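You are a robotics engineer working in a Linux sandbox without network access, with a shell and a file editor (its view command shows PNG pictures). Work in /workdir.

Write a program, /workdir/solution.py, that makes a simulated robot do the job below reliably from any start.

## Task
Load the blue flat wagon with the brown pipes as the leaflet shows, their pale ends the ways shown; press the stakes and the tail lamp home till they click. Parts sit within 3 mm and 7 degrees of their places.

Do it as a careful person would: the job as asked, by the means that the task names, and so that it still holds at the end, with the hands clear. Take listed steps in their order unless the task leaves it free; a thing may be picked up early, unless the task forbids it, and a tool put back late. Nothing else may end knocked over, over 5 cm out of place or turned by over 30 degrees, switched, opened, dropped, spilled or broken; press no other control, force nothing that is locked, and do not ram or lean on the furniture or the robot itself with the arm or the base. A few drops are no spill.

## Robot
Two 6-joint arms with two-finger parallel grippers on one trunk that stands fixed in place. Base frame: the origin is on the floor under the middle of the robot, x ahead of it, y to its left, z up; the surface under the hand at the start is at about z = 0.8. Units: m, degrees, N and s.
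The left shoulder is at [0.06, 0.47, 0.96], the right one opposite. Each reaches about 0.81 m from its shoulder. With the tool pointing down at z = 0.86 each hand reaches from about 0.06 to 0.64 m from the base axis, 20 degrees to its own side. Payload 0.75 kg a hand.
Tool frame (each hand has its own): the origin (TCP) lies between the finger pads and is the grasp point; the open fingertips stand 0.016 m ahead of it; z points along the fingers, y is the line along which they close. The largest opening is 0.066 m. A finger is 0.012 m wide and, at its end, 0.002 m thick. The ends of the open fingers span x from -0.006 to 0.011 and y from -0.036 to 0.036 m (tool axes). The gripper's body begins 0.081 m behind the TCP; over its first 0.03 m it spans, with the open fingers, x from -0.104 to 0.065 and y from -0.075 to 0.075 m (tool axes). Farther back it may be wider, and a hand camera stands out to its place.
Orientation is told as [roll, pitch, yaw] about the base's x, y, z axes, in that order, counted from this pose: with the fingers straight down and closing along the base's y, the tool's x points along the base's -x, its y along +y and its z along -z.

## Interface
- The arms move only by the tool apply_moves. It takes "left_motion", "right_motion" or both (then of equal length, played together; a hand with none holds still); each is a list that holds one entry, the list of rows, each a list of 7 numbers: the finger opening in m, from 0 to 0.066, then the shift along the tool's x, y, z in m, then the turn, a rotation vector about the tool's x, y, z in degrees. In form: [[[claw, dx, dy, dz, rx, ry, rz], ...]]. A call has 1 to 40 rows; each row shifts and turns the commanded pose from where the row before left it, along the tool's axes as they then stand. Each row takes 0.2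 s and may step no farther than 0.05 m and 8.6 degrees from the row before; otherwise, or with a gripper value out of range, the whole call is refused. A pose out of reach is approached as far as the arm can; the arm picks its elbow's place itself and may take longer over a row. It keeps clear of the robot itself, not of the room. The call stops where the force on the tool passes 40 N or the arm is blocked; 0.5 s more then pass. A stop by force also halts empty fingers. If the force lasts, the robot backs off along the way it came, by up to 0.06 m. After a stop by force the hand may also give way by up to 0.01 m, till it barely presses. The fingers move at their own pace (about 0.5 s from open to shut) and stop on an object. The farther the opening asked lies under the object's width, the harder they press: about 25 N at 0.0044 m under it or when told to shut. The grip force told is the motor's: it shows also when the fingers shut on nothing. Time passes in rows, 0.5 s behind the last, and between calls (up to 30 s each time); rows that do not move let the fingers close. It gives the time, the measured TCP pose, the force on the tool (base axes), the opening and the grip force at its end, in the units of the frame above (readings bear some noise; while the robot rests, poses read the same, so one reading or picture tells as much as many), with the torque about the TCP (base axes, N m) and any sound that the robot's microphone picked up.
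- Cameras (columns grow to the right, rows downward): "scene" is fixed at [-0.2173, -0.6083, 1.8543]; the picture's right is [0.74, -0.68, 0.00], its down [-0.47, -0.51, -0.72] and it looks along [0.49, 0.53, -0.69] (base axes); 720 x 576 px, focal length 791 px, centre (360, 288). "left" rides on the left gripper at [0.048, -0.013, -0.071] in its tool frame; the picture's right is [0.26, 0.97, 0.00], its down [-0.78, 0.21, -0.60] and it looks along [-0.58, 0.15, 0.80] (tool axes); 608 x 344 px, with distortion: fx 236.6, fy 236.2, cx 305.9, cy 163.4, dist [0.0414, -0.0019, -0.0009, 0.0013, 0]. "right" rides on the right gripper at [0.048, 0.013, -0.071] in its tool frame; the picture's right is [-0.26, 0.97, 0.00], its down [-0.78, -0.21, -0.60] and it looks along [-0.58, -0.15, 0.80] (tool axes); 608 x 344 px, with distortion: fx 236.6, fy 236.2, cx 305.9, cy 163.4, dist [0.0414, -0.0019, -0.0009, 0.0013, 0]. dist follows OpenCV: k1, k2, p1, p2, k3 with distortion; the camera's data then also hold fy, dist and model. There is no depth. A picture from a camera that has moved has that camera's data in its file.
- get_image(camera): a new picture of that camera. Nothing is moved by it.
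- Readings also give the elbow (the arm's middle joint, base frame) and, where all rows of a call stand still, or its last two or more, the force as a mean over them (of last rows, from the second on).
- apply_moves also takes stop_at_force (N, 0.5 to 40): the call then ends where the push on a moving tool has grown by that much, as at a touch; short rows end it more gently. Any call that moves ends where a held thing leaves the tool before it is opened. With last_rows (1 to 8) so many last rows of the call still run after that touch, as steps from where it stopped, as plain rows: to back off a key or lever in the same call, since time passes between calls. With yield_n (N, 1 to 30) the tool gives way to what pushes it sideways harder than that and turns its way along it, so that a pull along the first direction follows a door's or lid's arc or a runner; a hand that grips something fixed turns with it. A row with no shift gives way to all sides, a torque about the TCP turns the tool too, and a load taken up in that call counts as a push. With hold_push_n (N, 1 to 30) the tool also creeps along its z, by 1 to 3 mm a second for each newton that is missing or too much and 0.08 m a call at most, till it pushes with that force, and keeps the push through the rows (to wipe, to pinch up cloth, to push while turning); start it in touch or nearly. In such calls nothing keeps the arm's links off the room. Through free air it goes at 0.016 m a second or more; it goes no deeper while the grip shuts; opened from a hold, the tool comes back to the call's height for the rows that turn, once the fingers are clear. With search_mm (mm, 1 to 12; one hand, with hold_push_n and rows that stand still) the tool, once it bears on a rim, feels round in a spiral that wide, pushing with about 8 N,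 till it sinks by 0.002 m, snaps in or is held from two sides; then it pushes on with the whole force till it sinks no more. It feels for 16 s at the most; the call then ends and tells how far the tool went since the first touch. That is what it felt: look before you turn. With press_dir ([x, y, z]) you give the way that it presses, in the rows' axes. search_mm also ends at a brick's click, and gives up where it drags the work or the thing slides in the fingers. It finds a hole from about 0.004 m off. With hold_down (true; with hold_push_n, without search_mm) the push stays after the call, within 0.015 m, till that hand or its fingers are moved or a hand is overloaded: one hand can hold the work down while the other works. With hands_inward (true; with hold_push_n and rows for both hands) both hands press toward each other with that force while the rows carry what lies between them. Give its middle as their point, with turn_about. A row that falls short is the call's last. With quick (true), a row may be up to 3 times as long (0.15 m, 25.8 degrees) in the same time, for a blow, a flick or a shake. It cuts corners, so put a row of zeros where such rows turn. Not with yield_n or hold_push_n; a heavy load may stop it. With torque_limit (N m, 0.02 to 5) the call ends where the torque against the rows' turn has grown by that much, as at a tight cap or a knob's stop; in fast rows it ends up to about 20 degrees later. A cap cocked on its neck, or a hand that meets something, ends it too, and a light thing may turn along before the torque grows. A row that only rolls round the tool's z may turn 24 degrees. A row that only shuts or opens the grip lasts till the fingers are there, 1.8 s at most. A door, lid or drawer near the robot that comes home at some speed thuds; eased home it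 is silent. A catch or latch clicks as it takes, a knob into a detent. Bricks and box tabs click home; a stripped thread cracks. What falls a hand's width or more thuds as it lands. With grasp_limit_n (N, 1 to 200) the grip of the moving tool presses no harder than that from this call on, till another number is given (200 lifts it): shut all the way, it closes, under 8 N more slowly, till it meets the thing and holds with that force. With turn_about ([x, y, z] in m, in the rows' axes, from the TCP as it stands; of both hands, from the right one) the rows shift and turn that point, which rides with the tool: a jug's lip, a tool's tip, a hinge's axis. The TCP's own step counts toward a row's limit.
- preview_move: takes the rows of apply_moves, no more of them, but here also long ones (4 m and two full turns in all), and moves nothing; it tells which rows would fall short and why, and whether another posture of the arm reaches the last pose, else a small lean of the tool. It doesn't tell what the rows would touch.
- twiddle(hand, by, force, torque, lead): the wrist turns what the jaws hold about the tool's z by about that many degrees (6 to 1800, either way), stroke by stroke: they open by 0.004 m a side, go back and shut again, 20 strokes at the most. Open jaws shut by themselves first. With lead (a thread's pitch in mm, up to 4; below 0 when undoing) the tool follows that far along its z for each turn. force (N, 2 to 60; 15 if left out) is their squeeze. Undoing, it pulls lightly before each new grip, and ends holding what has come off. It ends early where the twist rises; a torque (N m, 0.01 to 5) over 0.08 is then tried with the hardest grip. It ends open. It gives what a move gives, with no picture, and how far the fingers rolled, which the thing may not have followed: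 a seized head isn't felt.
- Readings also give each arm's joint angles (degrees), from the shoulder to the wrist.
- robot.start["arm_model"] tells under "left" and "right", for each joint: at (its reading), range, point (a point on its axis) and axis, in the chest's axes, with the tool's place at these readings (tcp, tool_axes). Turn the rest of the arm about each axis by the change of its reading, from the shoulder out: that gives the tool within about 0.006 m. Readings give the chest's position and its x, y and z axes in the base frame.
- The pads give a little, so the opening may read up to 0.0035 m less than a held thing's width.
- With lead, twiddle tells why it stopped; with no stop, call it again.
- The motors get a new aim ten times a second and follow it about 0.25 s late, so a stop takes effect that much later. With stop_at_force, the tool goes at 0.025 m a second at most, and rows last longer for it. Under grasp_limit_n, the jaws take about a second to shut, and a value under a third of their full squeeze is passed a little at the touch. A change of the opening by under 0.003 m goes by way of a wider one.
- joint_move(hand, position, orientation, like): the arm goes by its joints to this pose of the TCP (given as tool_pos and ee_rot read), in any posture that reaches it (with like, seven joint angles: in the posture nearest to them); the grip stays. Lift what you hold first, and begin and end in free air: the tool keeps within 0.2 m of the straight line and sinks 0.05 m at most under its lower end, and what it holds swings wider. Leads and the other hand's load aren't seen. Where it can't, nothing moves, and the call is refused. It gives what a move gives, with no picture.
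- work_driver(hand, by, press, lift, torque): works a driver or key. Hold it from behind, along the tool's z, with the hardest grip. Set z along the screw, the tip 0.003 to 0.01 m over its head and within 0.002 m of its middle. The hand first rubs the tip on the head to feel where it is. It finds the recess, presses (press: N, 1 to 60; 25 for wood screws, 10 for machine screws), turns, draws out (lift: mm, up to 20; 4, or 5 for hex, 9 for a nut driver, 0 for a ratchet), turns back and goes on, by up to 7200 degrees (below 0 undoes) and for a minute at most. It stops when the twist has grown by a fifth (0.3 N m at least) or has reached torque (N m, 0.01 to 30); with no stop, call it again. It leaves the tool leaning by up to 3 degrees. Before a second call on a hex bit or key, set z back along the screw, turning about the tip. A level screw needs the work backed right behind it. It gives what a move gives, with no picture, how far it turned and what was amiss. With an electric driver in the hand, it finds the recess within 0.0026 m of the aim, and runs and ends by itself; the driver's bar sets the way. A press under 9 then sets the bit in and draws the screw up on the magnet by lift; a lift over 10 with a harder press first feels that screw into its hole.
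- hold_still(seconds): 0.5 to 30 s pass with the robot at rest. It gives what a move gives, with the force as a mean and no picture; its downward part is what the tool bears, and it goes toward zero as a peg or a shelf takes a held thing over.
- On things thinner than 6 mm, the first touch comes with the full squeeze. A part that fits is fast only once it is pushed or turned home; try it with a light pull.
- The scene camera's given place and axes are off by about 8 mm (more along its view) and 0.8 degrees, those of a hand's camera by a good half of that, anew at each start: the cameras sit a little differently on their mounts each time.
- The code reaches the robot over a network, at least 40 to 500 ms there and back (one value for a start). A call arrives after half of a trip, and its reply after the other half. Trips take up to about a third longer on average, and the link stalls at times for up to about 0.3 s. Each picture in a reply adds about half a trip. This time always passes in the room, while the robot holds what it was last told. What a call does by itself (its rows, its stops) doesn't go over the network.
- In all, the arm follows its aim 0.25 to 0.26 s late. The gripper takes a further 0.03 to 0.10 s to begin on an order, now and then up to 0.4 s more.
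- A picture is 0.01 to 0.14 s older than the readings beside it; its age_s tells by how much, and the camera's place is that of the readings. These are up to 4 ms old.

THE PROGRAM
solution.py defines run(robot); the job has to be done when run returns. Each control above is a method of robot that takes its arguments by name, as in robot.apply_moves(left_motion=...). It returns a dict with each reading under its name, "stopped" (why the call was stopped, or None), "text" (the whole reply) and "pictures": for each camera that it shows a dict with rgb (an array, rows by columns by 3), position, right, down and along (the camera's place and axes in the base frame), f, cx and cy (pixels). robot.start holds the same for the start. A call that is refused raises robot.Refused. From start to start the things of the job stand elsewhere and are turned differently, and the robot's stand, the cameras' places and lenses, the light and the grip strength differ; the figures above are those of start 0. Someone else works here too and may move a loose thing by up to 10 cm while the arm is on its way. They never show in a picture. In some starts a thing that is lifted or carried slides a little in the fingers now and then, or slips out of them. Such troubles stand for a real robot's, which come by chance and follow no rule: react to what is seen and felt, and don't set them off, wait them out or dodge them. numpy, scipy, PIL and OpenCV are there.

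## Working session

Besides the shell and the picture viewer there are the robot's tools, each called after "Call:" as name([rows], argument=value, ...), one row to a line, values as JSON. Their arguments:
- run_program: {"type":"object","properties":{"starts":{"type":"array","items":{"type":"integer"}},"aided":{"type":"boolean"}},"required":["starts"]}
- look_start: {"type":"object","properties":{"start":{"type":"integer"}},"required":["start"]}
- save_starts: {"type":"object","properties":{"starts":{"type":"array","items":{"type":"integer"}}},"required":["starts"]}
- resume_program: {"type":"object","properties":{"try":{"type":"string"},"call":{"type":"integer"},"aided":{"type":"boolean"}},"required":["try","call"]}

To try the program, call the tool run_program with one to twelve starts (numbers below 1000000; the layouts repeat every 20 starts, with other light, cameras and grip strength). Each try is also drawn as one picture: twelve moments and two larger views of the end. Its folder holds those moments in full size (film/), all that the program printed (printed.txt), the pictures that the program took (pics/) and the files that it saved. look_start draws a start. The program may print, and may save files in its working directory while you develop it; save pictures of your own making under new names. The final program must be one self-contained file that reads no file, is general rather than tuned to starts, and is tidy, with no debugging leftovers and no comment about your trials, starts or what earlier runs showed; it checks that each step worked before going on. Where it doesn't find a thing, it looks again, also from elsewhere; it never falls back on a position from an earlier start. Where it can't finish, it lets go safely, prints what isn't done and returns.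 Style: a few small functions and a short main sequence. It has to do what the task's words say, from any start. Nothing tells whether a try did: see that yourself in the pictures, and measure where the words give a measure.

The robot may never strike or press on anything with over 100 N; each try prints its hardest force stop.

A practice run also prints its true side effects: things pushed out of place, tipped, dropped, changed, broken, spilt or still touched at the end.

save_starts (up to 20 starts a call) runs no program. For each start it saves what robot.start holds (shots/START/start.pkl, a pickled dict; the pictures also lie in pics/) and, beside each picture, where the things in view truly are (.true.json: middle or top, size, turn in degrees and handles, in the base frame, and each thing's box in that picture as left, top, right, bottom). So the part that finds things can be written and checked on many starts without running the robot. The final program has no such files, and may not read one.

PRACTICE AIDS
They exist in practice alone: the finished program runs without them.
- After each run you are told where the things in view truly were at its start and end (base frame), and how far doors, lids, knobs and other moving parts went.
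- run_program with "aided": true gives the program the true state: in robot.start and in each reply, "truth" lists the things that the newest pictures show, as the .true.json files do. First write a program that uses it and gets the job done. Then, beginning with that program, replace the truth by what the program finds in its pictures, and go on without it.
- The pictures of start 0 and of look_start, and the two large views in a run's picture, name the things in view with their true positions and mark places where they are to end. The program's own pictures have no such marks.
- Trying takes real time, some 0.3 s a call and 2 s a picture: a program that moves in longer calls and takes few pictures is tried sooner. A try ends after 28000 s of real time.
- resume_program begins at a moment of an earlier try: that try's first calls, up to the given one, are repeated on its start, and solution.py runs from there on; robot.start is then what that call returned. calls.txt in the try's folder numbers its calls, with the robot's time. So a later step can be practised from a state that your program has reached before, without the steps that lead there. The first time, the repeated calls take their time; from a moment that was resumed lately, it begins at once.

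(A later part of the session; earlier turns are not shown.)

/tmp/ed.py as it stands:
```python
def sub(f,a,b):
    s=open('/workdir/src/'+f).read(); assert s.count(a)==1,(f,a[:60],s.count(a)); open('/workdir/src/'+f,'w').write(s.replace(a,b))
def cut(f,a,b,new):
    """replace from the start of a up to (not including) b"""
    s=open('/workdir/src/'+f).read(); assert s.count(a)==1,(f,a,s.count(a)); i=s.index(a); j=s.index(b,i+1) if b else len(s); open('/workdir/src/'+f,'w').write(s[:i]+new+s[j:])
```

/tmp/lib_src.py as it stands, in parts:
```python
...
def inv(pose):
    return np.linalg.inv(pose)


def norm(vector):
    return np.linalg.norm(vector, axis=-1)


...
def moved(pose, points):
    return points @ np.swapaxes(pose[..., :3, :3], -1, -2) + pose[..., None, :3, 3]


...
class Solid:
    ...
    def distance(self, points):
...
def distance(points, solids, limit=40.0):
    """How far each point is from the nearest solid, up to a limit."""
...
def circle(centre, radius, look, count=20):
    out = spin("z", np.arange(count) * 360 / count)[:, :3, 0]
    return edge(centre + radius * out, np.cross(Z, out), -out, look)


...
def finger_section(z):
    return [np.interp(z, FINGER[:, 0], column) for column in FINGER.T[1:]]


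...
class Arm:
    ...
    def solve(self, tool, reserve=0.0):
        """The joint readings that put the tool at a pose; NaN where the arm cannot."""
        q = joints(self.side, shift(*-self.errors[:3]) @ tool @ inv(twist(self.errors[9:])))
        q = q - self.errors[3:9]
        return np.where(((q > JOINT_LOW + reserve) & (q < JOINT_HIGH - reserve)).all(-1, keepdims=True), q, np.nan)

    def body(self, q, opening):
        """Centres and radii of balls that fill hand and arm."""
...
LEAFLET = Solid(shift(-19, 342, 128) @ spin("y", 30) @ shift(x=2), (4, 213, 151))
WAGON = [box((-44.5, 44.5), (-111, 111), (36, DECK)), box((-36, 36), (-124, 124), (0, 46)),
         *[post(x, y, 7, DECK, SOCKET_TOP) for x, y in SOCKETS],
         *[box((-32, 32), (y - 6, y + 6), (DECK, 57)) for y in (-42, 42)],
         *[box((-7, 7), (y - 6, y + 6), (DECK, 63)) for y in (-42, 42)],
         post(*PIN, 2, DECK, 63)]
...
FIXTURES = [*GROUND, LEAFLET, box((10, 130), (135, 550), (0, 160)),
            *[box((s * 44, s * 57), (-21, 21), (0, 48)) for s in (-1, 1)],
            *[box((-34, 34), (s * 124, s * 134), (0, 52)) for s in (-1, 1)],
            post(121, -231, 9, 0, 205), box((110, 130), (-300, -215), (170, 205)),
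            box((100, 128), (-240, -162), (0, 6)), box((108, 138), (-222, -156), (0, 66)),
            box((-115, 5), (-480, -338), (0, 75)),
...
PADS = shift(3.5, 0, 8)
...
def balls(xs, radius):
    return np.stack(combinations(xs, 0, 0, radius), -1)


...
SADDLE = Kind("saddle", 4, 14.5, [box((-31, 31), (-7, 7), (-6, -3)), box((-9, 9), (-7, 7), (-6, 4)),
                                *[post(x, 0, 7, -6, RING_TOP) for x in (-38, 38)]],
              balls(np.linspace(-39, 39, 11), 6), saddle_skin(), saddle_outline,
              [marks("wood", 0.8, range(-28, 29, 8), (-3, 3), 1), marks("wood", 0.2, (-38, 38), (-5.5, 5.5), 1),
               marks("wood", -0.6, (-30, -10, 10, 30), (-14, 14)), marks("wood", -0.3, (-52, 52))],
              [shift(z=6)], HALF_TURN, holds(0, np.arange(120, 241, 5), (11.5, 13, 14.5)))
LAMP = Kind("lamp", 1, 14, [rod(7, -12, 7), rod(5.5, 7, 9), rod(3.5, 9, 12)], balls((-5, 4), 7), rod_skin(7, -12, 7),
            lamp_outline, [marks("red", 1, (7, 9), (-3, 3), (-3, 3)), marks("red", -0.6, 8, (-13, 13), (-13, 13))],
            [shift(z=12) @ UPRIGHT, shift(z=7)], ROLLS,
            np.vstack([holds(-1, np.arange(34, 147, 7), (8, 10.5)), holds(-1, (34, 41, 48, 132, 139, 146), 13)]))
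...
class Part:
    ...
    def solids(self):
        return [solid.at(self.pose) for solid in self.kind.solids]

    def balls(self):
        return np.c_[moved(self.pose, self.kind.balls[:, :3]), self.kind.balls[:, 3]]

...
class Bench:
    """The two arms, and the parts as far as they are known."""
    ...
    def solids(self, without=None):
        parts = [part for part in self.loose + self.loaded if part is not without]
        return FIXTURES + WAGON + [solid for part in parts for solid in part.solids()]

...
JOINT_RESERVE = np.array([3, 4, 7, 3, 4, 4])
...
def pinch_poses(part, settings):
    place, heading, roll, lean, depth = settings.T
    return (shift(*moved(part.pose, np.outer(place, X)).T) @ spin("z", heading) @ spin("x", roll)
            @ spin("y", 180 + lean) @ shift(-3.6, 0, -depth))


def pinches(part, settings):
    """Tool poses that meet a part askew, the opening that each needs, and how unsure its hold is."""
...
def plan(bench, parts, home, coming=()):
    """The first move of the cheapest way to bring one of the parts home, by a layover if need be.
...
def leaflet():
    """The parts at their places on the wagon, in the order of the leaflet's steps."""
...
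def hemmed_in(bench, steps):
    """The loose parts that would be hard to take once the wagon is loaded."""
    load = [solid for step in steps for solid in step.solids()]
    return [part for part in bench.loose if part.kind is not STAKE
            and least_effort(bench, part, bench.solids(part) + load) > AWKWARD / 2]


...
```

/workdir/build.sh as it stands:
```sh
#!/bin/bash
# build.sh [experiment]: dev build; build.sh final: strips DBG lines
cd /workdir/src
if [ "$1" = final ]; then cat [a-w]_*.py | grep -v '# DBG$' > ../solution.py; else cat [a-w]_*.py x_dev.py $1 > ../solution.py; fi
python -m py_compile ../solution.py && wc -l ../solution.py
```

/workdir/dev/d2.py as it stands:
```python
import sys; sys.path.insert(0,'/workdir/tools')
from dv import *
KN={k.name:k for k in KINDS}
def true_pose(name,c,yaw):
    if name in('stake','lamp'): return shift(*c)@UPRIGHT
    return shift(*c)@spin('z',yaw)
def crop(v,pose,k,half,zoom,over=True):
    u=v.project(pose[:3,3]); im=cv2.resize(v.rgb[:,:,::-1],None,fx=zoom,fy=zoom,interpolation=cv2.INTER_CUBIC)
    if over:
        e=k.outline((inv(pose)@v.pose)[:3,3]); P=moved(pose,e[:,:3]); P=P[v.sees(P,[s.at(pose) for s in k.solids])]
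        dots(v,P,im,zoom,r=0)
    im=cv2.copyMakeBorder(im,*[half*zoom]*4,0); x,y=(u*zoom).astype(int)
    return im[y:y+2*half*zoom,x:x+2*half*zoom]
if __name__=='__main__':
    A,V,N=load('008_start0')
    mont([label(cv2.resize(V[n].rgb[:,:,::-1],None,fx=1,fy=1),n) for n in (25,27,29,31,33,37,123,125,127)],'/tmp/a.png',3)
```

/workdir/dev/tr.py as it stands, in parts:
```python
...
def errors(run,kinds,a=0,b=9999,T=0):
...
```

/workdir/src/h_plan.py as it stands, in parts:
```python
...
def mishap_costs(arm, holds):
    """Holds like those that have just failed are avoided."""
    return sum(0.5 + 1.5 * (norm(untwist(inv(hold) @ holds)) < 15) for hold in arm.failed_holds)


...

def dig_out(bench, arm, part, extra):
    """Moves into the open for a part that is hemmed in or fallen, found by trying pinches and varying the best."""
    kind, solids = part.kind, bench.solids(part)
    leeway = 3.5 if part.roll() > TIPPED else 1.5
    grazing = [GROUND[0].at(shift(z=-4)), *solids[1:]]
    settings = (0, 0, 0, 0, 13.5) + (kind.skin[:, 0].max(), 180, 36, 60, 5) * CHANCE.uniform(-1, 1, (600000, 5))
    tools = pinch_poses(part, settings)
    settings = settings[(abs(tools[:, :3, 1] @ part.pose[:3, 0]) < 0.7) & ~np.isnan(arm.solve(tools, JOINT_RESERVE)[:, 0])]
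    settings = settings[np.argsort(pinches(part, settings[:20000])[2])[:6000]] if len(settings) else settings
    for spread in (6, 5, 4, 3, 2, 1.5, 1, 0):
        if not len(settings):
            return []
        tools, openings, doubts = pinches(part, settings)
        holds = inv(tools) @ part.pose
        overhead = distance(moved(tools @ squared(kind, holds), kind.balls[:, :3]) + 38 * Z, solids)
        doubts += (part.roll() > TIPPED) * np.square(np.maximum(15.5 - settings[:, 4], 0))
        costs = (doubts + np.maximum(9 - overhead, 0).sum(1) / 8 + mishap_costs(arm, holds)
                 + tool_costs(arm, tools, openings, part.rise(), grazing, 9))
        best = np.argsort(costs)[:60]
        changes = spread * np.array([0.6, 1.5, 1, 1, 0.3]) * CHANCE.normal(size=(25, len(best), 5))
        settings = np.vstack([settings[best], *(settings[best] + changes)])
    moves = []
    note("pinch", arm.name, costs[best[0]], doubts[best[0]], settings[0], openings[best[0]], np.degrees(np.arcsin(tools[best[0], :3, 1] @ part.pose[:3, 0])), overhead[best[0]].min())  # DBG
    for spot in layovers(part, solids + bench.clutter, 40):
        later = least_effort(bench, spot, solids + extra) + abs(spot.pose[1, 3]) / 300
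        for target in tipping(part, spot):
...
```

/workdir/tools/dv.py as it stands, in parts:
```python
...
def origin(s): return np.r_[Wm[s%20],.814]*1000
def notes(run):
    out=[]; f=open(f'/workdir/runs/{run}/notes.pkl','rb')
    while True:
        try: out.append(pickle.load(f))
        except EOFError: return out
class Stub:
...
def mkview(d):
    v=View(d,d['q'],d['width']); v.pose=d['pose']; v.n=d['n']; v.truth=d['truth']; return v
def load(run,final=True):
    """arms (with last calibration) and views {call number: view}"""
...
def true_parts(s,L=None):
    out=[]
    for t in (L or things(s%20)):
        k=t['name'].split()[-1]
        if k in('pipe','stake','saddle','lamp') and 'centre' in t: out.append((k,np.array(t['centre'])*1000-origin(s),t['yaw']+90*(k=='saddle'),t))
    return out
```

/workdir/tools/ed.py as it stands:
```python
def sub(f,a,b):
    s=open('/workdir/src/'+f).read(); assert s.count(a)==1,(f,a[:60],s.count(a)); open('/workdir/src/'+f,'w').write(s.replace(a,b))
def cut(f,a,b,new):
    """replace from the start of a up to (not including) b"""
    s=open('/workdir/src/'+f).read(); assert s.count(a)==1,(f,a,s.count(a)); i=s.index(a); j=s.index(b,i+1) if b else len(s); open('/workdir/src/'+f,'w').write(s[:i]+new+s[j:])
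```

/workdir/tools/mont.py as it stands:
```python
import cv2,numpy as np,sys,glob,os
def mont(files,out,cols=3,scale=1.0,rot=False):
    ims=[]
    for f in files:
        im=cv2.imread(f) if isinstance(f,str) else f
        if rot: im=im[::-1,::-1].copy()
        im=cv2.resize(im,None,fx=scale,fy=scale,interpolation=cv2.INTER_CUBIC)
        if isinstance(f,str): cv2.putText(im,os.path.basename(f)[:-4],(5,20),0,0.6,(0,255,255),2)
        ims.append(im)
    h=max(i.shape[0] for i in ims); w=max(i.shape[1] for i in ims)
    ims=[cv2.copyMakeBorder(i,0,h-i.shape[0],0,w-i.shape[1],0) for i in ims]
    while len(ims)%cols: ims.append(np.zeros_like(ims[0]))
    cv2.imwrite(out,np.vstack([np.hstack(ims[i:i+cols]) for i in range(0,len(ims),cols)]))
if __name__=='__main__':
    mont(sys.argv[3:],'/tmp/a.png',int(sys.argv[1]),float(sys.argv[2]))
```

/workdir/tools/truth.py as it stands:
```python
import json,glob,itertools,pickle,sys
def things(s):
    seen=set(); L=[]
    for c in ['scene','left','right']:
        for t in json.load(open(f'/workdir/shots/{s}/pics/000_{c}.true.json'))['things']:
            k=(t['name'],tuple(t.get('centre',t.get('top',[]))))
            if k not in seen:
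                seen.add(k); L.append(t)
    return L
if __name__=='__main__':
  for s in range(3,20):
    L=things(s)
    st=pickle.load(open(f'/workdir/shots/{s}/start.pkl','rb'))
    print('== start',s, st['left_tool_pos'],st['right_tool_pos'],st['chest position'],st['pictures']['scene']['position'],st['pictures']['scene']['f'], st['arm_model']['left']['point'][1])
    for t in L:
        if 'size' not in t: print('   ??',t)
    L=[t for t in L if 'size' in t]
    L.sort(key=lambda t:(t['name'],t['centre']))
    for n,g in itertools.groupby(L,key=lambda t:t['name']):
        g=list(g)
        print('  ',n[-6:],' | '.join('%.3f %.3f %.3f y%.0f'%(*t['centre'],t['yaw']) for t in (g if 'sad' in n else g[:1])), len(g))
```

View /tmp/a.png

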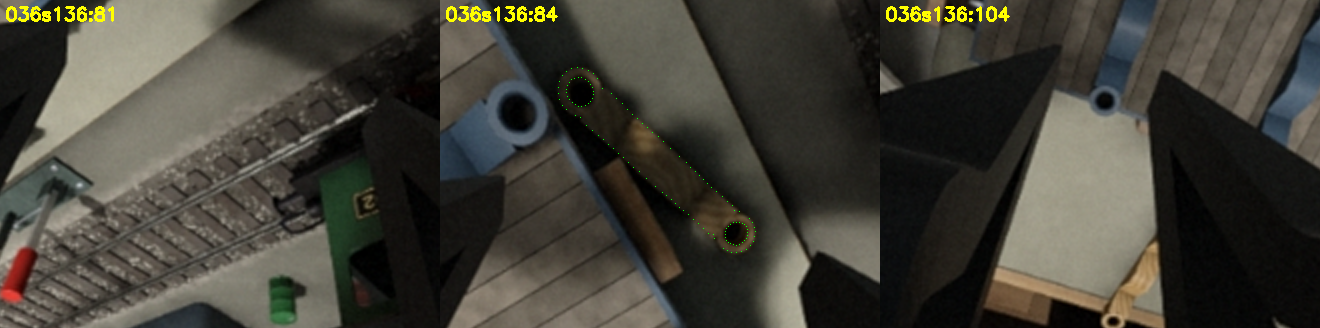

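```bash
cd /workdir; rm src/y_c.py; ./build.sh; ls dev | tr '\n' ' '; sed -n 1,135p src/e_parts.py
```

```text
1941 ../solution.py
a1.py a2.py a3.py a4.py a5.py a6.py a7.py base.py d1.py d2.py d3.py d4.py d5.py d6.py d7.py d8.py e1.py e2.py e3.py f1.py f2.py g1.py g2.py g3.py g4.py g5.py g6.py g7.py j1.py j2.py j3.py j4.py j5.py k1.py k2.py k3.py kin.py l1.py l2.py l3.py l4.py lay.py lg.sh lib.py m1.py m2.py m3.py m4.py mkres.py mv.py n1.py ov.py ov2.py p1.py p2.py p3.py p4.py p5.py p6.py p7.py p8.py plot.py poses.pkl poses0.pkl poses1.pkl q1.py r1.py r2.py r3.py r4.py r5.py r6.py s1.py tr.py tr2.py trk0.py tt.py vis0.py w1.py 
# ---------------------------------------------------------------- the parts (long axis: x)

UPRIGHT = spin("y", -90)
PADS = shift(3.5, 0, 8)
ROLLS, HALF_TURN = spin("x", np.arange(0, 360, 12)), spin("z", np.array([0, 180]))
# The top of half a saddle, as x and z from its middle: hump, groove and shoulder.
SADDLE_TOP = np.array([(0, 6), (4.4, 6), (19, -3.2), (31, 5.5)])
SADDLE_SIDE, RING_TOP, RING_RADIUS, RING_HOLE = 6.9, 5.8, 7.5, 4.5


def rod(radius, start, end):
    return post(0, 0, radius, start, end).at(spin("y", 90))


def rod_outline(eye, radius, start, end, look, ends=(-1, 1), spacing=3.0):
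    """The silhouette of a cylinder round the x axis."""
    facing = np.degrees(np.arctan2(eye[2], eye[1]))
    grazing = np.degrees(np.arccos(min(radius / (norm(eye[1:]) + 1e-9), 1)))
    edges = [line(start * X + radius * out, end * X + radius * out, -out, look, int((end - start) / spacing))
             for out in spin("x", facing + np.array([-grazing, grazing]))[:, :3, 1]]
    for side in ends:
        out = spin("x", np.arange(0, 360, 15))[:, :3, 1]
        rim = (start if side < 0 else end) * X + radius * out
        on_silhouette = (((eye - rim) * out).sum(1) > 0) != (side * (eye - rim)[:, 0] > 0)
        edges.append(edge(rim, np.cross(X, out), -out - side * X, look)[on_silhouette])
    return np.vstack(edges)


def stake_outline(eye):
    return np.vstack([rod_outline(eye, 3.7, -39, 39, YELLOW, (), 2),
                      rod_outline(eye, 3.4, -39.8, 39.8, YELLOW, spacing=100)])


def rod_seam(eye, radius, x, inward, look):
    """The side of a ring round the x axis that faces the eye."""
    out = spin("x", np.degrees(np.arctan2(eye[2], eye[1])) + np.arange(-56, 57, 8))[:, :3, 1]
    return edge(x * X + radius * out, np.cross(X, out), inward, look)


def pipe_outline(eye):
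    return np.vstack([rod_outline(eye, 10.45, -75, 60, BROWN, (-1,), 4),
                      rod_outline(eye, 12.6, 62, 75, WOOD, (1,)), rod_seam(eye, 12.6, 62, X, PALE)])


def lamp_outline(eye):
    edges = [rod_outline(eye, 6.85, -12, -3, RED, (-1,), 1.5), rod_outline(eye, 6.85, 5, 7, RED, (1,), 1.5)]
    if abs(eye[0]) < 2.5 * norm(eye[1:]):
        edges += [rod_seam(eye, 6.9, -3, -X, RED), rod_seam(eye, 6.9, 5, X, RED)]
    if eye[0] < 0.6 * norm(eye[1:]):
        edges.append(rod_outline(eye, 3.2, 10, 12, RED, (1,), 1.5))
    return np.vstack(edges)


def saddle_outline(eye):
    edges, is_above = [], eye[2] > 0
    for end, s in itertools.product((-1, 1), repeat=2):
        is_top = (s * eye[1] < SADDLE_SIDE) == is_above
        profile = SADDLE_TOP if is_top else [(0, -6), (31, -6)]
        inward = unit(np.array([0, -s * abs(eye[2]), (1 - 2 * is_top) * abs(eye[1])]))
        edges += [line((end * x0, SADDLE_SIDE * s, z0), (end * x1, SADDLE_SIDE * s, z1), inward, WOOD,
                       int((x1 - x0) / 2.4)) for (x0, z0), (x1, z1) in zip(profile, profile[1:])]
    for end in (-1, 1):
        rim = circle((38 * end, 0, 0), RING_RADIUS, WOOD, 24)
        is_top = (((eye - rim[:, :3]) * rim[:, 6:9]).sum(1) > 0) == is_above
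        rim[:, 2], rim[:, 8] = np.where(is_top, RING_TOP, -6), 0.3 - 0.6 * is_top
        edges.append(rim[abs(rim[:, 0]) > 34])
        if abs(eye[1]) < 2 * abs(eye[2]):
            edges.append(circle((38 * end, 0, RING_TOP if is_above else -6), RING_HOLE, np.negative(WOOD), 24))
        else:
            edges.append(line((45.5 * end, 0, -6), (45.5 * end, 0, RING_TOP), -end * X, WOOD, 6))
    return np.vstack(edges)


def rod_skin(radius, start, end):
    x, angle = combinations(np.linspace(start, end, int((end - start) / 6) + 2), np.radians(np.arange(0, 360, 36)))
    return np.c_[x, radius * np.cos(angle), radius * np.sin(angle)]


def saddle_skin():
    x, side, level = combinations(np.arange(-45, 46, 2.5), (-1, 1), (0, 0.5, 1))
    half = np.where(abs(x) < 35, SADDLE_SIDE, np.sqrt(np.maximum(RING_RADIUS ** 2 - (abs(x) - 38) ** 2, 0)))
    return np.c_[x, side * half, level * (np.interp(abs(x), *SADDLE_TOP.T) + 6) - 6]


def marks(colour, weight, xs, ys=0, zs=0):
    """Points of a part that have a colour, or with a weight below zero have not."""
    return colour, weight, np.stack(combinations(xs, ys, zs), -1)


def balls(xs, radius):
    return np.stack(combinations(xs, 0, 0, radius), -1)


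def holds(places, leans, depths):
    """Poses of a part in the tool frame, with one of its places between the pads."""
    place, lean, depth = combinations(places, leans, depths)
    return shift(3.5, 0, depth) @ spin("y", lean) @ shift(x=-place)


@dataclass(eq=False)
class Kind:
    name: str
    count: int
    width: float
    solids: list
    balls: np.ndarray
    skin: np.ndarray
    outline: object
    colours: list
    rests: list          # how it stands or lies on a level place, the usual way first
    turns: np.ndarray    # the turns that leave it as it is
    holds: np.ndarray


STAKE = Kind("stake", 4, 8, [rod(4, -40, 40)], balls(np.linspace(-36, 36, 13), 4),
             rod_skin(4, -40, 40), stake_outline,
             [marks("yellow", 1, range(-24, 37, 10)), marks("yellow", -0.5, (-10, 20), (-9, 9))],
             [shift(z=40) @ UPRIGHT, shift(z=4)], (HALF_TURN[:, None] @ ROLLS).reshape(-1, 4, 4),
             holds((0, 12, 24), np.arange(34, 147, 7), (8, 16.5)))
PIPE = Kind("pipe", 6, 21, [rod(10.5, -75, 62), rod(12.7, 62, 75)],
            np.vstack([balls(np.linspace(-66, 54, 13), 10.5), balls(65, 13)]),
            np.vstack([rod_skin(10.7, -75, 62), rod_skin(12.7, 62, 75)]), pipe_outline,
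            [marks("brown", 0.8, range(-68, 58, 18), (-5, 5)), marks("brown", -0.5, (-55, -20, 20, 50), (-18, 18)),
             marks("brown", -0.3, (-84, 71)), marks("wood", 0.2, 69, (-6, 0, 6)), marks("wood", -0.15, -82, (-6, 0, 6))],
            [shift(z=16), shift(z=11.5)], ROLLS,
            holds((-66, -58, -25, -12, 0, 12, 25, 50), np.r_[-50:51:10, 130:231:10], (8, 12)))
SADDLE = Kind("saddle", 4, 14.5, [box((-31, 31), (-7, 7), (-6, -3)), box((-9, 9), (-7, 7), (-6, 4)),
                                *[post(x, 0, 7, -6, RING_TOP) for x in (-38, 38)]],
              balls(np.linspace(-39, 39, 11), 6), saddle_skin(), saddle_outline,
              [marks("wood", 0.8, range(-28, 29, 8), (-3, 3), 1), marks("wood", 0.2, (-38, 38), (-5.5, 5.5), 1),
               marks("wood", -0.6, (-30, -10, 10, 30), (-14, 14)), marks("wood", -0.3, (-52, 52))],
              [shift(z=6)], HALF_TURN, holds(0, np.arange(120, 241, 5), (11.5, 13, 14.5)))
LAMP = Kind("lamp", 1, 14, [rod(7, -12, 7), rod(5.5, 7, 9), rod(3.5, 9, 12)], balls((-5, 4), 7), rod_skin(7, -12, 7),
            lamp_outline, [marks("red", 1, (7, 9), (-3, 3), (-3, 3)), marks("red", -0.6, 8, (-13, 13), (-13, 13))],
```

```bash
cd /workdir; cat > dev/h1.py <<'E'
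# offline plans for stuck parts, with the gap of the exact finger shape to the wagon
import sys; sys.path.insert(0,'/workdir/tools'); sys.path.insert(0,'/workdir/dev')
import dv
from d2 import *
def bench_of(s):
    b=Bench(Stub(s))
    for a in b.arms: a.errors[:3]=a.shoulder-origin(s)
    for k,c,yaw,t in true_parts(s):
        b.loose.append(Part(KN[k],true_pose(k,c,yaw)))
    return b
def exact(op):
    P=[]
    for z in np.arange(-62,16.1,2):
        lo,hi,i,o=finger_section(z)
        for s in(-1,1): P+=[(x,s*(op/2+o),z) for x in np.linspace(lo,hi,12)]+[(x,s*(op/2+y),z) for x in(lo,hi) for y in np.linspace(i,o,5)]
    return np.array(P)
HARD=WAGON+FIXTURES[15:19]
def show(s,m):
    T=m.source@inv(m.hold); P=exact(m.opening); g=distance(moved(T,P),HARD); z=P[:,2]
    pb=m.arm.balls[m.arm.balls[:,4]==0]; gp=(distance(moved(T,pb[:,:3]),HARD,90.)-pb[:,3]).min()
    print(s,m.part.kind.name,m.part.pose[:2,3].round(),m.arm.name,'askew' if m.is_askew else 'plain','cost %.1f'%m.cost,'gap %.1f at z %d palm %.1f'%(g.min(),z[g.argmin()],gp),'pads',(inv(m.hold)@PADS)[:3,3].round(1),'y',inv(m.hold)[:3,1],'op %.0f'%m.opening,'to',m.target.pose[:2,3].round(),flush=True)
if __name__=='__main__':
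  for s in map(int,sys.argv[1:]):
    b=bench_of(s); steps=leaflet()
    for p in hemmed_in(b,steps):
        last=max(i for i,st in enumerate(steps) if st.kind is p.kind)
        try: m=plan(b,[p],steps[last],steps[:last])
        except Setback as e: print(s,p.kind.name,p.pose[:2,3],e); continue
        if m.is_askew: show(s,m)
E
(python dev/h1.py 0 1 2 3 4 5 6 7 8 9 > /tmp/a.txt 2>&1 & python dev/h1.py 10 11 12 13 14 15 16 17 18 19 > /tmp/b.txt 2>&1; wait); cat /tmp/a.txt /tmp/b.txt | cut -c1-170
```

```text
0 saddle [76. 17.] left askew cost 10.9 gap -3.1 at z -30 palm 14.1 pads [-40.3  -0.6   8.5] y [-0.12  0.99  0.05] op 20 to [-156.   20.]
0 saddle [ 52. -84.] right askew cost 29.8 gap -1.9 at z -6 palm 43.5 pads [-44.1  -0.8   8. ] y [ 0.17 -0.98  0.12] op 20 to [-170.   20.]
1 saddle [ 86. -45.] left askew cost 10.9 gap -0.6 at z -36 palm 2.1 pads [-39.8  -1.6   6.3] y [-0.14  0.94  0.3 ] op 21 to [-100.  -22.]
6 saddle [ 73. -78.] right askew cost 18.7 gap 2.2 at z -52 palm 6.1 pads [-42.2   3.7   7.3] y [ 0.23  0.85 -0.48] op 21 to [-142. -120.]
7 saddle [85. -6.] left askew cost 5.9 gap 1.0 at z -52 palm 12.5 pads [41.   0.3  6.2] y [-0.14 -0.96  0.22] op 21 to [-142. -120.]
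8 saddle [-63.  64.] left askew cost 2.7 gap 2.4 at z -32 palm 30.7 pads [-40.7   0.2   7.9] y [0.22 0.97 0.11] op 21 to [-142.  -64.]
8 saddle [86. -5.] left askew cost 6.7 gap 3.6 at z -44 palm 3.5 pads [38.9 -0.6  7.7] y [-0.09  0.99  0.14] op 21 to [-142.  -64.]
9 saddle [-56. -83.] right askew cost 4.6 gap 3.0 at z -16 palm 45.7 pads [-39.4   1.1   7. ] y [ 0.    0.97 -0.24] op 21 to [-170.   62.]
10 saddle [77. -5.] left askew cost 4.3 gap 3.0 at z -36 palm 20.4 pads [42.1  0.3  7.4] y [-0.07 -0.99  0.13] op 21 to [-86.  62.]
12 saddle [  85. -101.] right askew cost 17.4 gap 3.0 at z -56 palm 5.4 pads [ 6.  -2.4  8.1] y [ 0.39 -0.85 -0.36] op 26 to [-142. -106.]
13 pipe [ 93. -52.] left askew cost 18.2 gap 0.1 at z -60 palm 0.6 pads [75.2  4.5  9.8] y [-0.2  -0.86  0.47] op 28 to [-170.  420.]
14 saddle [ 73. -93.] left askew cost 5.1 gap 0.8 at z -42 palm 7.6 pads [-37.1   0.2   8.7] y [ 0.13  0.99 -0.04] op 20 to [-142. -120.]
19 saddle [ 72. -70.] left askew cost 6.6 gap 0.1 at z -42 palm 5.3 pads [-39.3   0.4   8.6] y [-0.14 -0.99  0.04] op 20 to [-100. -120.]
```

```bash
cd /workdir; cat > /tmp/e.py <<'E'
import sys; sys.path.insert(0,'/workdir/tools')
from ed import *
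sub('h_plan.py','''def dig_out(''','''def scraping(tools, openings):
    """How near the outer edges of the fingers come to the wagon, which a light push tips over."""
    z = np.arange(-62, 0, 2.0)
    low, high, _, outer = finger_section(z)
    edges = [np.stack(np.broadcast_arrays(x, s * (openings[:, None] / 2 + outer), z), -1) for x in (low, high) for s in (-1, 1)]
    gaps = distance(moved(tools, np.concatenate(edges, 1)), WAGON).min(1)
    return 8 * np.exp(-gaps / 1.5)


def dig_out(''')
sub('h_plan.py','''+ mishap_costs(arm, holds)
                 + tool''','''+ mishap_costs(arm, holds)
                 + scraping(tools, openings) + tool''')
E
python /tmp/e.py; grep -n "def moved" -A6 src/a_geometry.py; grep -n "def distance" -A22 src/a_geometry.py
cat > dev/h2.py <<'E'
import sys; sys.path.insert(0,'/workdir/dev')
from h1 import *
EXTRA={16:[(SADDLE,(64.6,9.5,6),108.6)],36:[(SADDLE,(60.4,22.5,6),100.4)]}
for s in map(int,sys.argv[1:]):
    b=bench_of(s); steps=leaflet()
    for k,c,yaw in EXTRA.get(s,[]): b.loose.append(Part(k,true_pose(k.name,c,yaw)))
    for p in hemmed_in(b,steps):
        if abs(p.pose[0,3]-10)>90 or abs(p.pose[1,3])>130 or p.pose[0,3]<-70: continue
        last=max(i for i,st in enumerate(steps) if st.kind is p.kind); extra=[x for st in steps[:last] for x in st.solids()]
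        for a in b.arms:
            ms=dig_out(b,a,p,extra)
            if ms:
                m=min(ms,key=lambda m:m.cost)
                if m.cost<150: show(s,m)
E
(python dev/h2.py 0 1 6 7 8 9 > /tmp/a.txt 2>&1 & python dev/h2.py 10 12 13 14 16 19 > /tmp/b.txt 2>&1; wait); cat /tmp/a.txt /tmp/b.txt | cut -c1-170
```

```text
73:def moved(pose, points):
74-    return points @ np.swapaxes(pose[..., :3, :3], -1, -2) + pose[..., None, :3, 3]
75-
76-
77-def combinations(*values):
78-    """One flat array for each argument; together they run through all combinations."""
79-    return [grid.ravel().astype(float) for grid in np.meshgrid(*values, indexing="ij")]
92:    def distance(self, points):
93-        local = np.abs((points - self.pose[:3, 3]) @ self.pose[:3, :3])
94-        if self.is_round:
95-            over = np.stack([norm(local[..., :2]), local[..., 2]], -1) - self.half[1:]
96-        else:
97-            over = local - self.half
98-        return norm(np.maximum(over, 0)) + np.minimum(over.max(-1), 0)
99-
100-
101-def box(*spans):
102-    spans = np.array(spans, float)
103-    return Solid(shift(*spans.mean(1)), np.abs(spans[:, 1] - spans[:, 0]) / 2)
104-
105-
106-def post(x, y, radius, low, high):
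107-    return Solid(shift(x, y, (low + high) / 2), [radius, radius, (high - low) / 2], True)
108-
109-
110:def distance(points, solids, limit=40.0):
111-    """How far each point is from the nearest solid, up to a limit."""
112-    flat = points.reshape(-1, 3)
113-    result = np.full(len(flat), limit)
114-    x, y, z = np.ascontiguousarray(flat.T)
115-    for solid in solids:
116-        (cx, cy, cz), (rx, ry, rz) = solid.pose[:3, 3], solid.extent + limit
117-        near = np.flatnonzero((abs(z - cz) < rz) & (abs(y - cy) < ry) & (abs(x - cx) < rx))
118-        if len(near):
119-            result[near] = np.minimum(result[near], solid.distance(flat[near]))
120-    return result.reshape(points.shape[:-1])
121-
122-
0 saddle [76. 17.] left askew cost 11.2 gap -3.3 at z -30 palm 15.0 pads [-40.8  -0.3   8.9] y [-0.06  1.    0.01] op 20 to [-156.   20.]
0 saddle [ 52. -84.] right askew cost 29.9 gap -2.0 at z -4 palm 43.9 pads [-43.7  -0.9   8.2] y [ 0.2  -0.97  0.14] op 20 to [-170.   20.]
1 saddle [ 86. -45.] left askew cost 10.8 gap -0.3 at z -36 palm 2.9 pads [-41.1  -1.9   6.2] y [-0.19  0.94  0.29] op 21 to [-142. -120.]
6 saddle [ 73. -78.] left askew cost 86.7 gap -1.5 at z -30 palm -0.7 pads [-1.4 -3.6  6.5] y [ 0.36 -0.82 -0.44] op 24 to [-128. -120.]
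6 saddle [ 73. -78.] right askew cost 19.2 gap 2.1 at z -52 palm 5.0 pads [-42.2   3.9   7.4] y [ 0.26  0.84 -0.47] op 21 to [-142. -120.]
7 saddle [85. -6.] left askew cost 6.8 gap 2.9 at z -50 palm 15.7 pads [42.4  0.3  6.9] y [-0.11 -0.98  0.19] op 21 to [-142. -120.]
8 saddle [-63.  64.] left askew cost 3.5 gap 5.3 at z -34 palm 18.4 pads [-37.   -0.8   7. ] y [0.24 0.94 0.22] op 22 to [-142.  -64.]
8 saddle [86. -5.] left askew cost 6.8 gap 2.0 at z -42 palm 2.8 pads [38.5 -0.5  8. ] y [-0.06  0.99  0.1 ] op 20 to [-142.  -64.]
9 saddle [-56. -83.] left askew cost 10.0 gap 3.8 at z -22 palm 50.7 pads [-43.9   1.9   7.1] y [ 0.01 -0.91  0.4 ] op 21 to [-156.   48.]
9 saddle [-56. -83.] right askew cost 5.2 gap 3.4 at z -16 palm 45.9 pads [-39.7   1.1   6.7] y [ 0.    0.97 -0.26] op 21 to [-170.   62.]
10 saddle [77. -5.] left askew cost 5.2 gap 3.4 at z -34 palm 20.6 pads [42.1  0.5  7.4] y [-0.04 -0.99  0.14] op 21 to [-86.  62.]
12 saddle [  85. -101.] right askew cost 17.4 gap 3.5 at z -56 palm 5.1 pads [ 6.  -2.4  8.2] y [ 0.41 -0.84 -0.35] op 26 to [-142. -106.]
13 pipe [ 93. -52.] left askew cost 18.6 gap 0.9 at z -60 palm 1.6 pads [75.   4.5  9.7] y [-0.18 -0.87  0.47] op 28 to [-170.  420.]
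14 saddle [ 73. -93.] left askew cost 6.7 gap 3.4 at z -42 palm 6.2 pads [-39.5  -0.3   8.7] y [ 0.14 -0.99 -0.02] op 20 to [-142. -106.]
14 saddle [ 73. -93.] right askew cost 13.8 gap 3.7 at z -46 palm 16.4 pads [-35.7   3.3   7.8] y [ 0.49  0.81 -0.31] op 25 to [-100. -106.]
16 saddle [65. 10.] left askew cost 23.1 gap 0.3 at z -28 palm 15.1 pads [-40.4  -3.5   6.7] y [ 0.53 -0.82 -0.21] op 22 to [-142.   20.]
19 saddle [ 72. -70.] left askew cost 9.1 gap 1.6 at z -30 palm 10.7 pads [-40.7   1.1   8.2] y [-0.24 -0.97  0.05] op 21 to [-100. -120.]
19 saddle [ 72. -70.] right askew cost 8.3 gap 3.2 at z -42 palm 22.4 pads [-41.4   1.5   7.6] y [-0.14 -0.97  0.2 ] op 21 to [-100.  -92.]
```

```bash
cd /workdir; cat > dev/h3.py <<'E'
import sys; sys.path.insert(0,'/workdir/dev')
from h1 import *
import dv
dv.note=lambda *a: print('   ',*[np.round(x,1) if not isinstance(x,str) else x for x in a])
b=bench_of(13); steps=leaflet()
p=min(b.loose,key=lambda p:norm(p.pose[:2,3]-(93,-52)))
b.loose=[p]+[x for x in b.loose if x.kind is LAMP]
for n in (0,13):
    b.loaded=steps[:n]
    for a in b.arms:
        ms=dig_out(b,a,p,[])
        if ms: show(13,min(ms,key=lambda m:m.cost))
E
python dev/h3.py
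```

```text
    pinch left 16.1 5.0 [ 76.  -95.4  25.8 -12.3  16.4] 29.3 9.5 38.4
13 pipe [ 93. -52.] left askew cost 16.6 gap -0.2 at z -38 palm -0.7 pads [77.   3.8  7.5] y [ 0.17 -0.89  0.44] op 29 to [-170.   -8.]
    pinch right 10.9 6.3 [-66.  -82.2  30.3  41.4  18.4] 27.1 20.3 12.6
13 pipe [ 93. -52.] right askew cost 17.1 gap -1.4 at z -18 palm 30.7 pads [-73.3   1.    5. ] y [ 0.35 -0.82  0.45] op 29 to [-162. -224.]
    pinch left 1000.0 0.0 [  63.1 -106.2   -0.   -72.6   10.9] 30.4 -0.2 30.2
13 pipe [ 93. -52.] left askew cost 1002.9 gap 27.7 at z -24 palm 16.1 pads [66.9 -0.   0.6] y [-0.  1. -0.] op 30 to [-162. -224.]
    pinch right 10.8 6.1 [-66.4 -82.1  29.1  39.8  18.2] 27.1 20.7 11.4
13 pipe [ 93. -52.] right askew cost 14.7 gap -1.0 at z -20 palm 30.8 pads [-73.6   0.6   5. ] y [ 0.36 -0.83  0.42] op 29 to [-170.   -8.]
```

```bash
cd /workdir; cat > dev/h4.py <<'E'
import sys; sys.path.insert(0,'/workdir/dev')
from h1 import *
b=bench_of(13); p=min(b.loose,key=lambda p:norm(p.pose[:2,3]-(93,-52)))
R=np.random.default_rng(0)
for a,pl in ((b.left,(66,75)),(b.right,(-75,-62))):
  S=np.c_[R.uniform(*pl,3000000),R.uniform(-180,180,3000000),R.uniform(-36,36,3000000),R.uniform(-65,65,3000000),R.uniform(12,15.5,3000000)]
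  T=pinch_poses(p,S); ok=(abs(T[:,:3,1]@p.pose[:3,0])<.3); S,T=S[ok],T[ok]; q=a.solve(T,JOINT_RESERVE); ok=~np.isnan(q[:,0]); S=S[ok][:40000]
  T,op,d=pinches(p,S); q=a.solve(T); ok=~np.isnan(q[:,0]); S,T,op,d,q=S[ok],T[ok],op[ok],d[ok],q[ok]
  g=-1.5*np.log(scraping(T,op)/8); c,rad=a.body(q,op); G=distance(c,FIXTURES+WAGON,70.)-rad; up=np.r_[a.balls[:,2]<-65,np.ones(11,bool)]; G=G[:,up]
  for lim in (5,0,-5,-10,-15,-25):
    m=(G.min(1)>lim)&(d<9)
    if m.any(): i=np.flatnonzero(m)[g[m].argmax()]; j=G[i].argmin(); print(a.name,lim,'gap %.1f'%g[i],S[i].round(),'doubt %.1f'%d[i],'q',q[i].round(),c[i][up][j].round(),rad[up][j])
E
python dev/h4.py
```

```text
left 0 gap 2.7 [  73. -118.   28.   -4.   15.] doubt 7.3 q [ 30.  64.  31.   4.  58. -90.] [-12. 100. 205.] 42.0
left -5 gap 9.0 [ 73. -92.  24. -17.  15.] doubt 2.1 q [ 30.  62.  34.   6.  55. -68.] [-11. 106. 205.] 42.0
left -10 gap 10.5 [ 74. -94.  23. -17.  15.] doubt 5.9 q [ 29.  63.  32.   7.  57. -71.] [ -7. 109. 205.] 42.0
left -15 gap 10.5 [ 74. -94.  23. -17.  15.] doubt 5.9 q [ 29.  63.  32.   7.  57. -71.] [ -7. 109. 205.] 42.0
left -25 gap 12.6 [ 73. -93.  21. -22.  15.] doubt 2.0 q [ 28.  64.  31.  13.  58. -74.] [  0. 121. 203.] 42.0
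right 5 gap 6.3 [-73. -88.  22.  36.  13.] doubt 6.4 q [32. 63. 39. 30. 46. 97.] [ 105. -196.  104.] 22.0
right 0 gap 7.5 [-73. -87.  21.  39.  14.] doubt 6.3 q [31. 64. 38. 35. 47. 94.] [ 108. -199.  101.] 22.0
right -5 gap 8.0 [-73. -90.  18.  43.  13.] doubt 5.0 q [30. 64. 39. 41. 47. 92.] [ 110. -206.   92.] 22.0
right -10 gap 9.3 [-75.  63.  17. -63.  13.] doubt 6.0 q [ 28.  61.  56.  82.  39. -82.] [ 100. -235.   52.] 22.0
right -15 gap 10.8 [-74.  66.  13. -61.  13.] doubt 4.6 q [ 28.  62.  52.  75.  41. -81.] [ 105. -230.   60.] 22.0
right -25 gap 11.9 [-75.  69.  11. -61.  12.] doubt 4.3 q [ 27.  63.  49.  71.  43. -80.] [ 109. -227.   63.] 22.0
```

```bash
cd /workdir; cat > /tmp/v.py <<'E'
import sys,json; sys.path.insert(0,'/workdir/tools'); sys.path.insert(0,'/workdir/dev')
from d2 import *
A,_,_=load('036_start133'); N=notes('037_start133'); V=[(r[1],mkview(r[2])) for r in N if r[0]=='view']
L=A['left']; c,rad=L.body(V[0][1].q,27.6); ims=[]
f=sorted(glob.glob('runs/037_start133/pics/*scene.png'))[-1]; J=json.load(open(f[:-3]+'json')); print(f,list(J))
im=cv2.imread(f); k=3
pos=np.array(J['position'])*1000-origin(13); Rm=np.array([J['right'],J['down'],J['along']])
def pr(p): d=Rm@(p-pos); return (np.array([J['cx'],J['cy']])+J['f']*d[:2]/d[2])*k,J['f']/d[2]*k
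im=cv2.resize(im,None,fx=k,fy=k,interpolation=cv2.INTER_CUBIC); im=(255*(im/255.)**.6).astype(np.uint8); o=im.copy()
for p,r in zip(c,rad):
    if r>25: u,s=pr(p); cv2.circle(o,tuple(u.astype(int).tolist()),int(r*s),(0,255,0),1)
for z in(-1,1):
  P=[pr(moved(LEAFLET.pose,np.array([[-4,y*213,zz*151]]))[0])[0] for y,zz in((-1,-1),(-1,1),(1,1),(1,-1))]; cv2.polylines(o,[np.int32(P)],True,(255,0,255),1)
u=pr(c[-5])[0].astype(int); x,y=u[0]-300,u[1]-250
mont([im[y:y+600,x:x+620],o[y:y+600,x:x+620]],'/tmp/a.png',2)
E
python /tmp/v.py
```

```text
runs/037_start133/pics/093_scene.png ['position', 'right', 'down', 'along', 'f', 'cx', 'cy', 'age_s']
```

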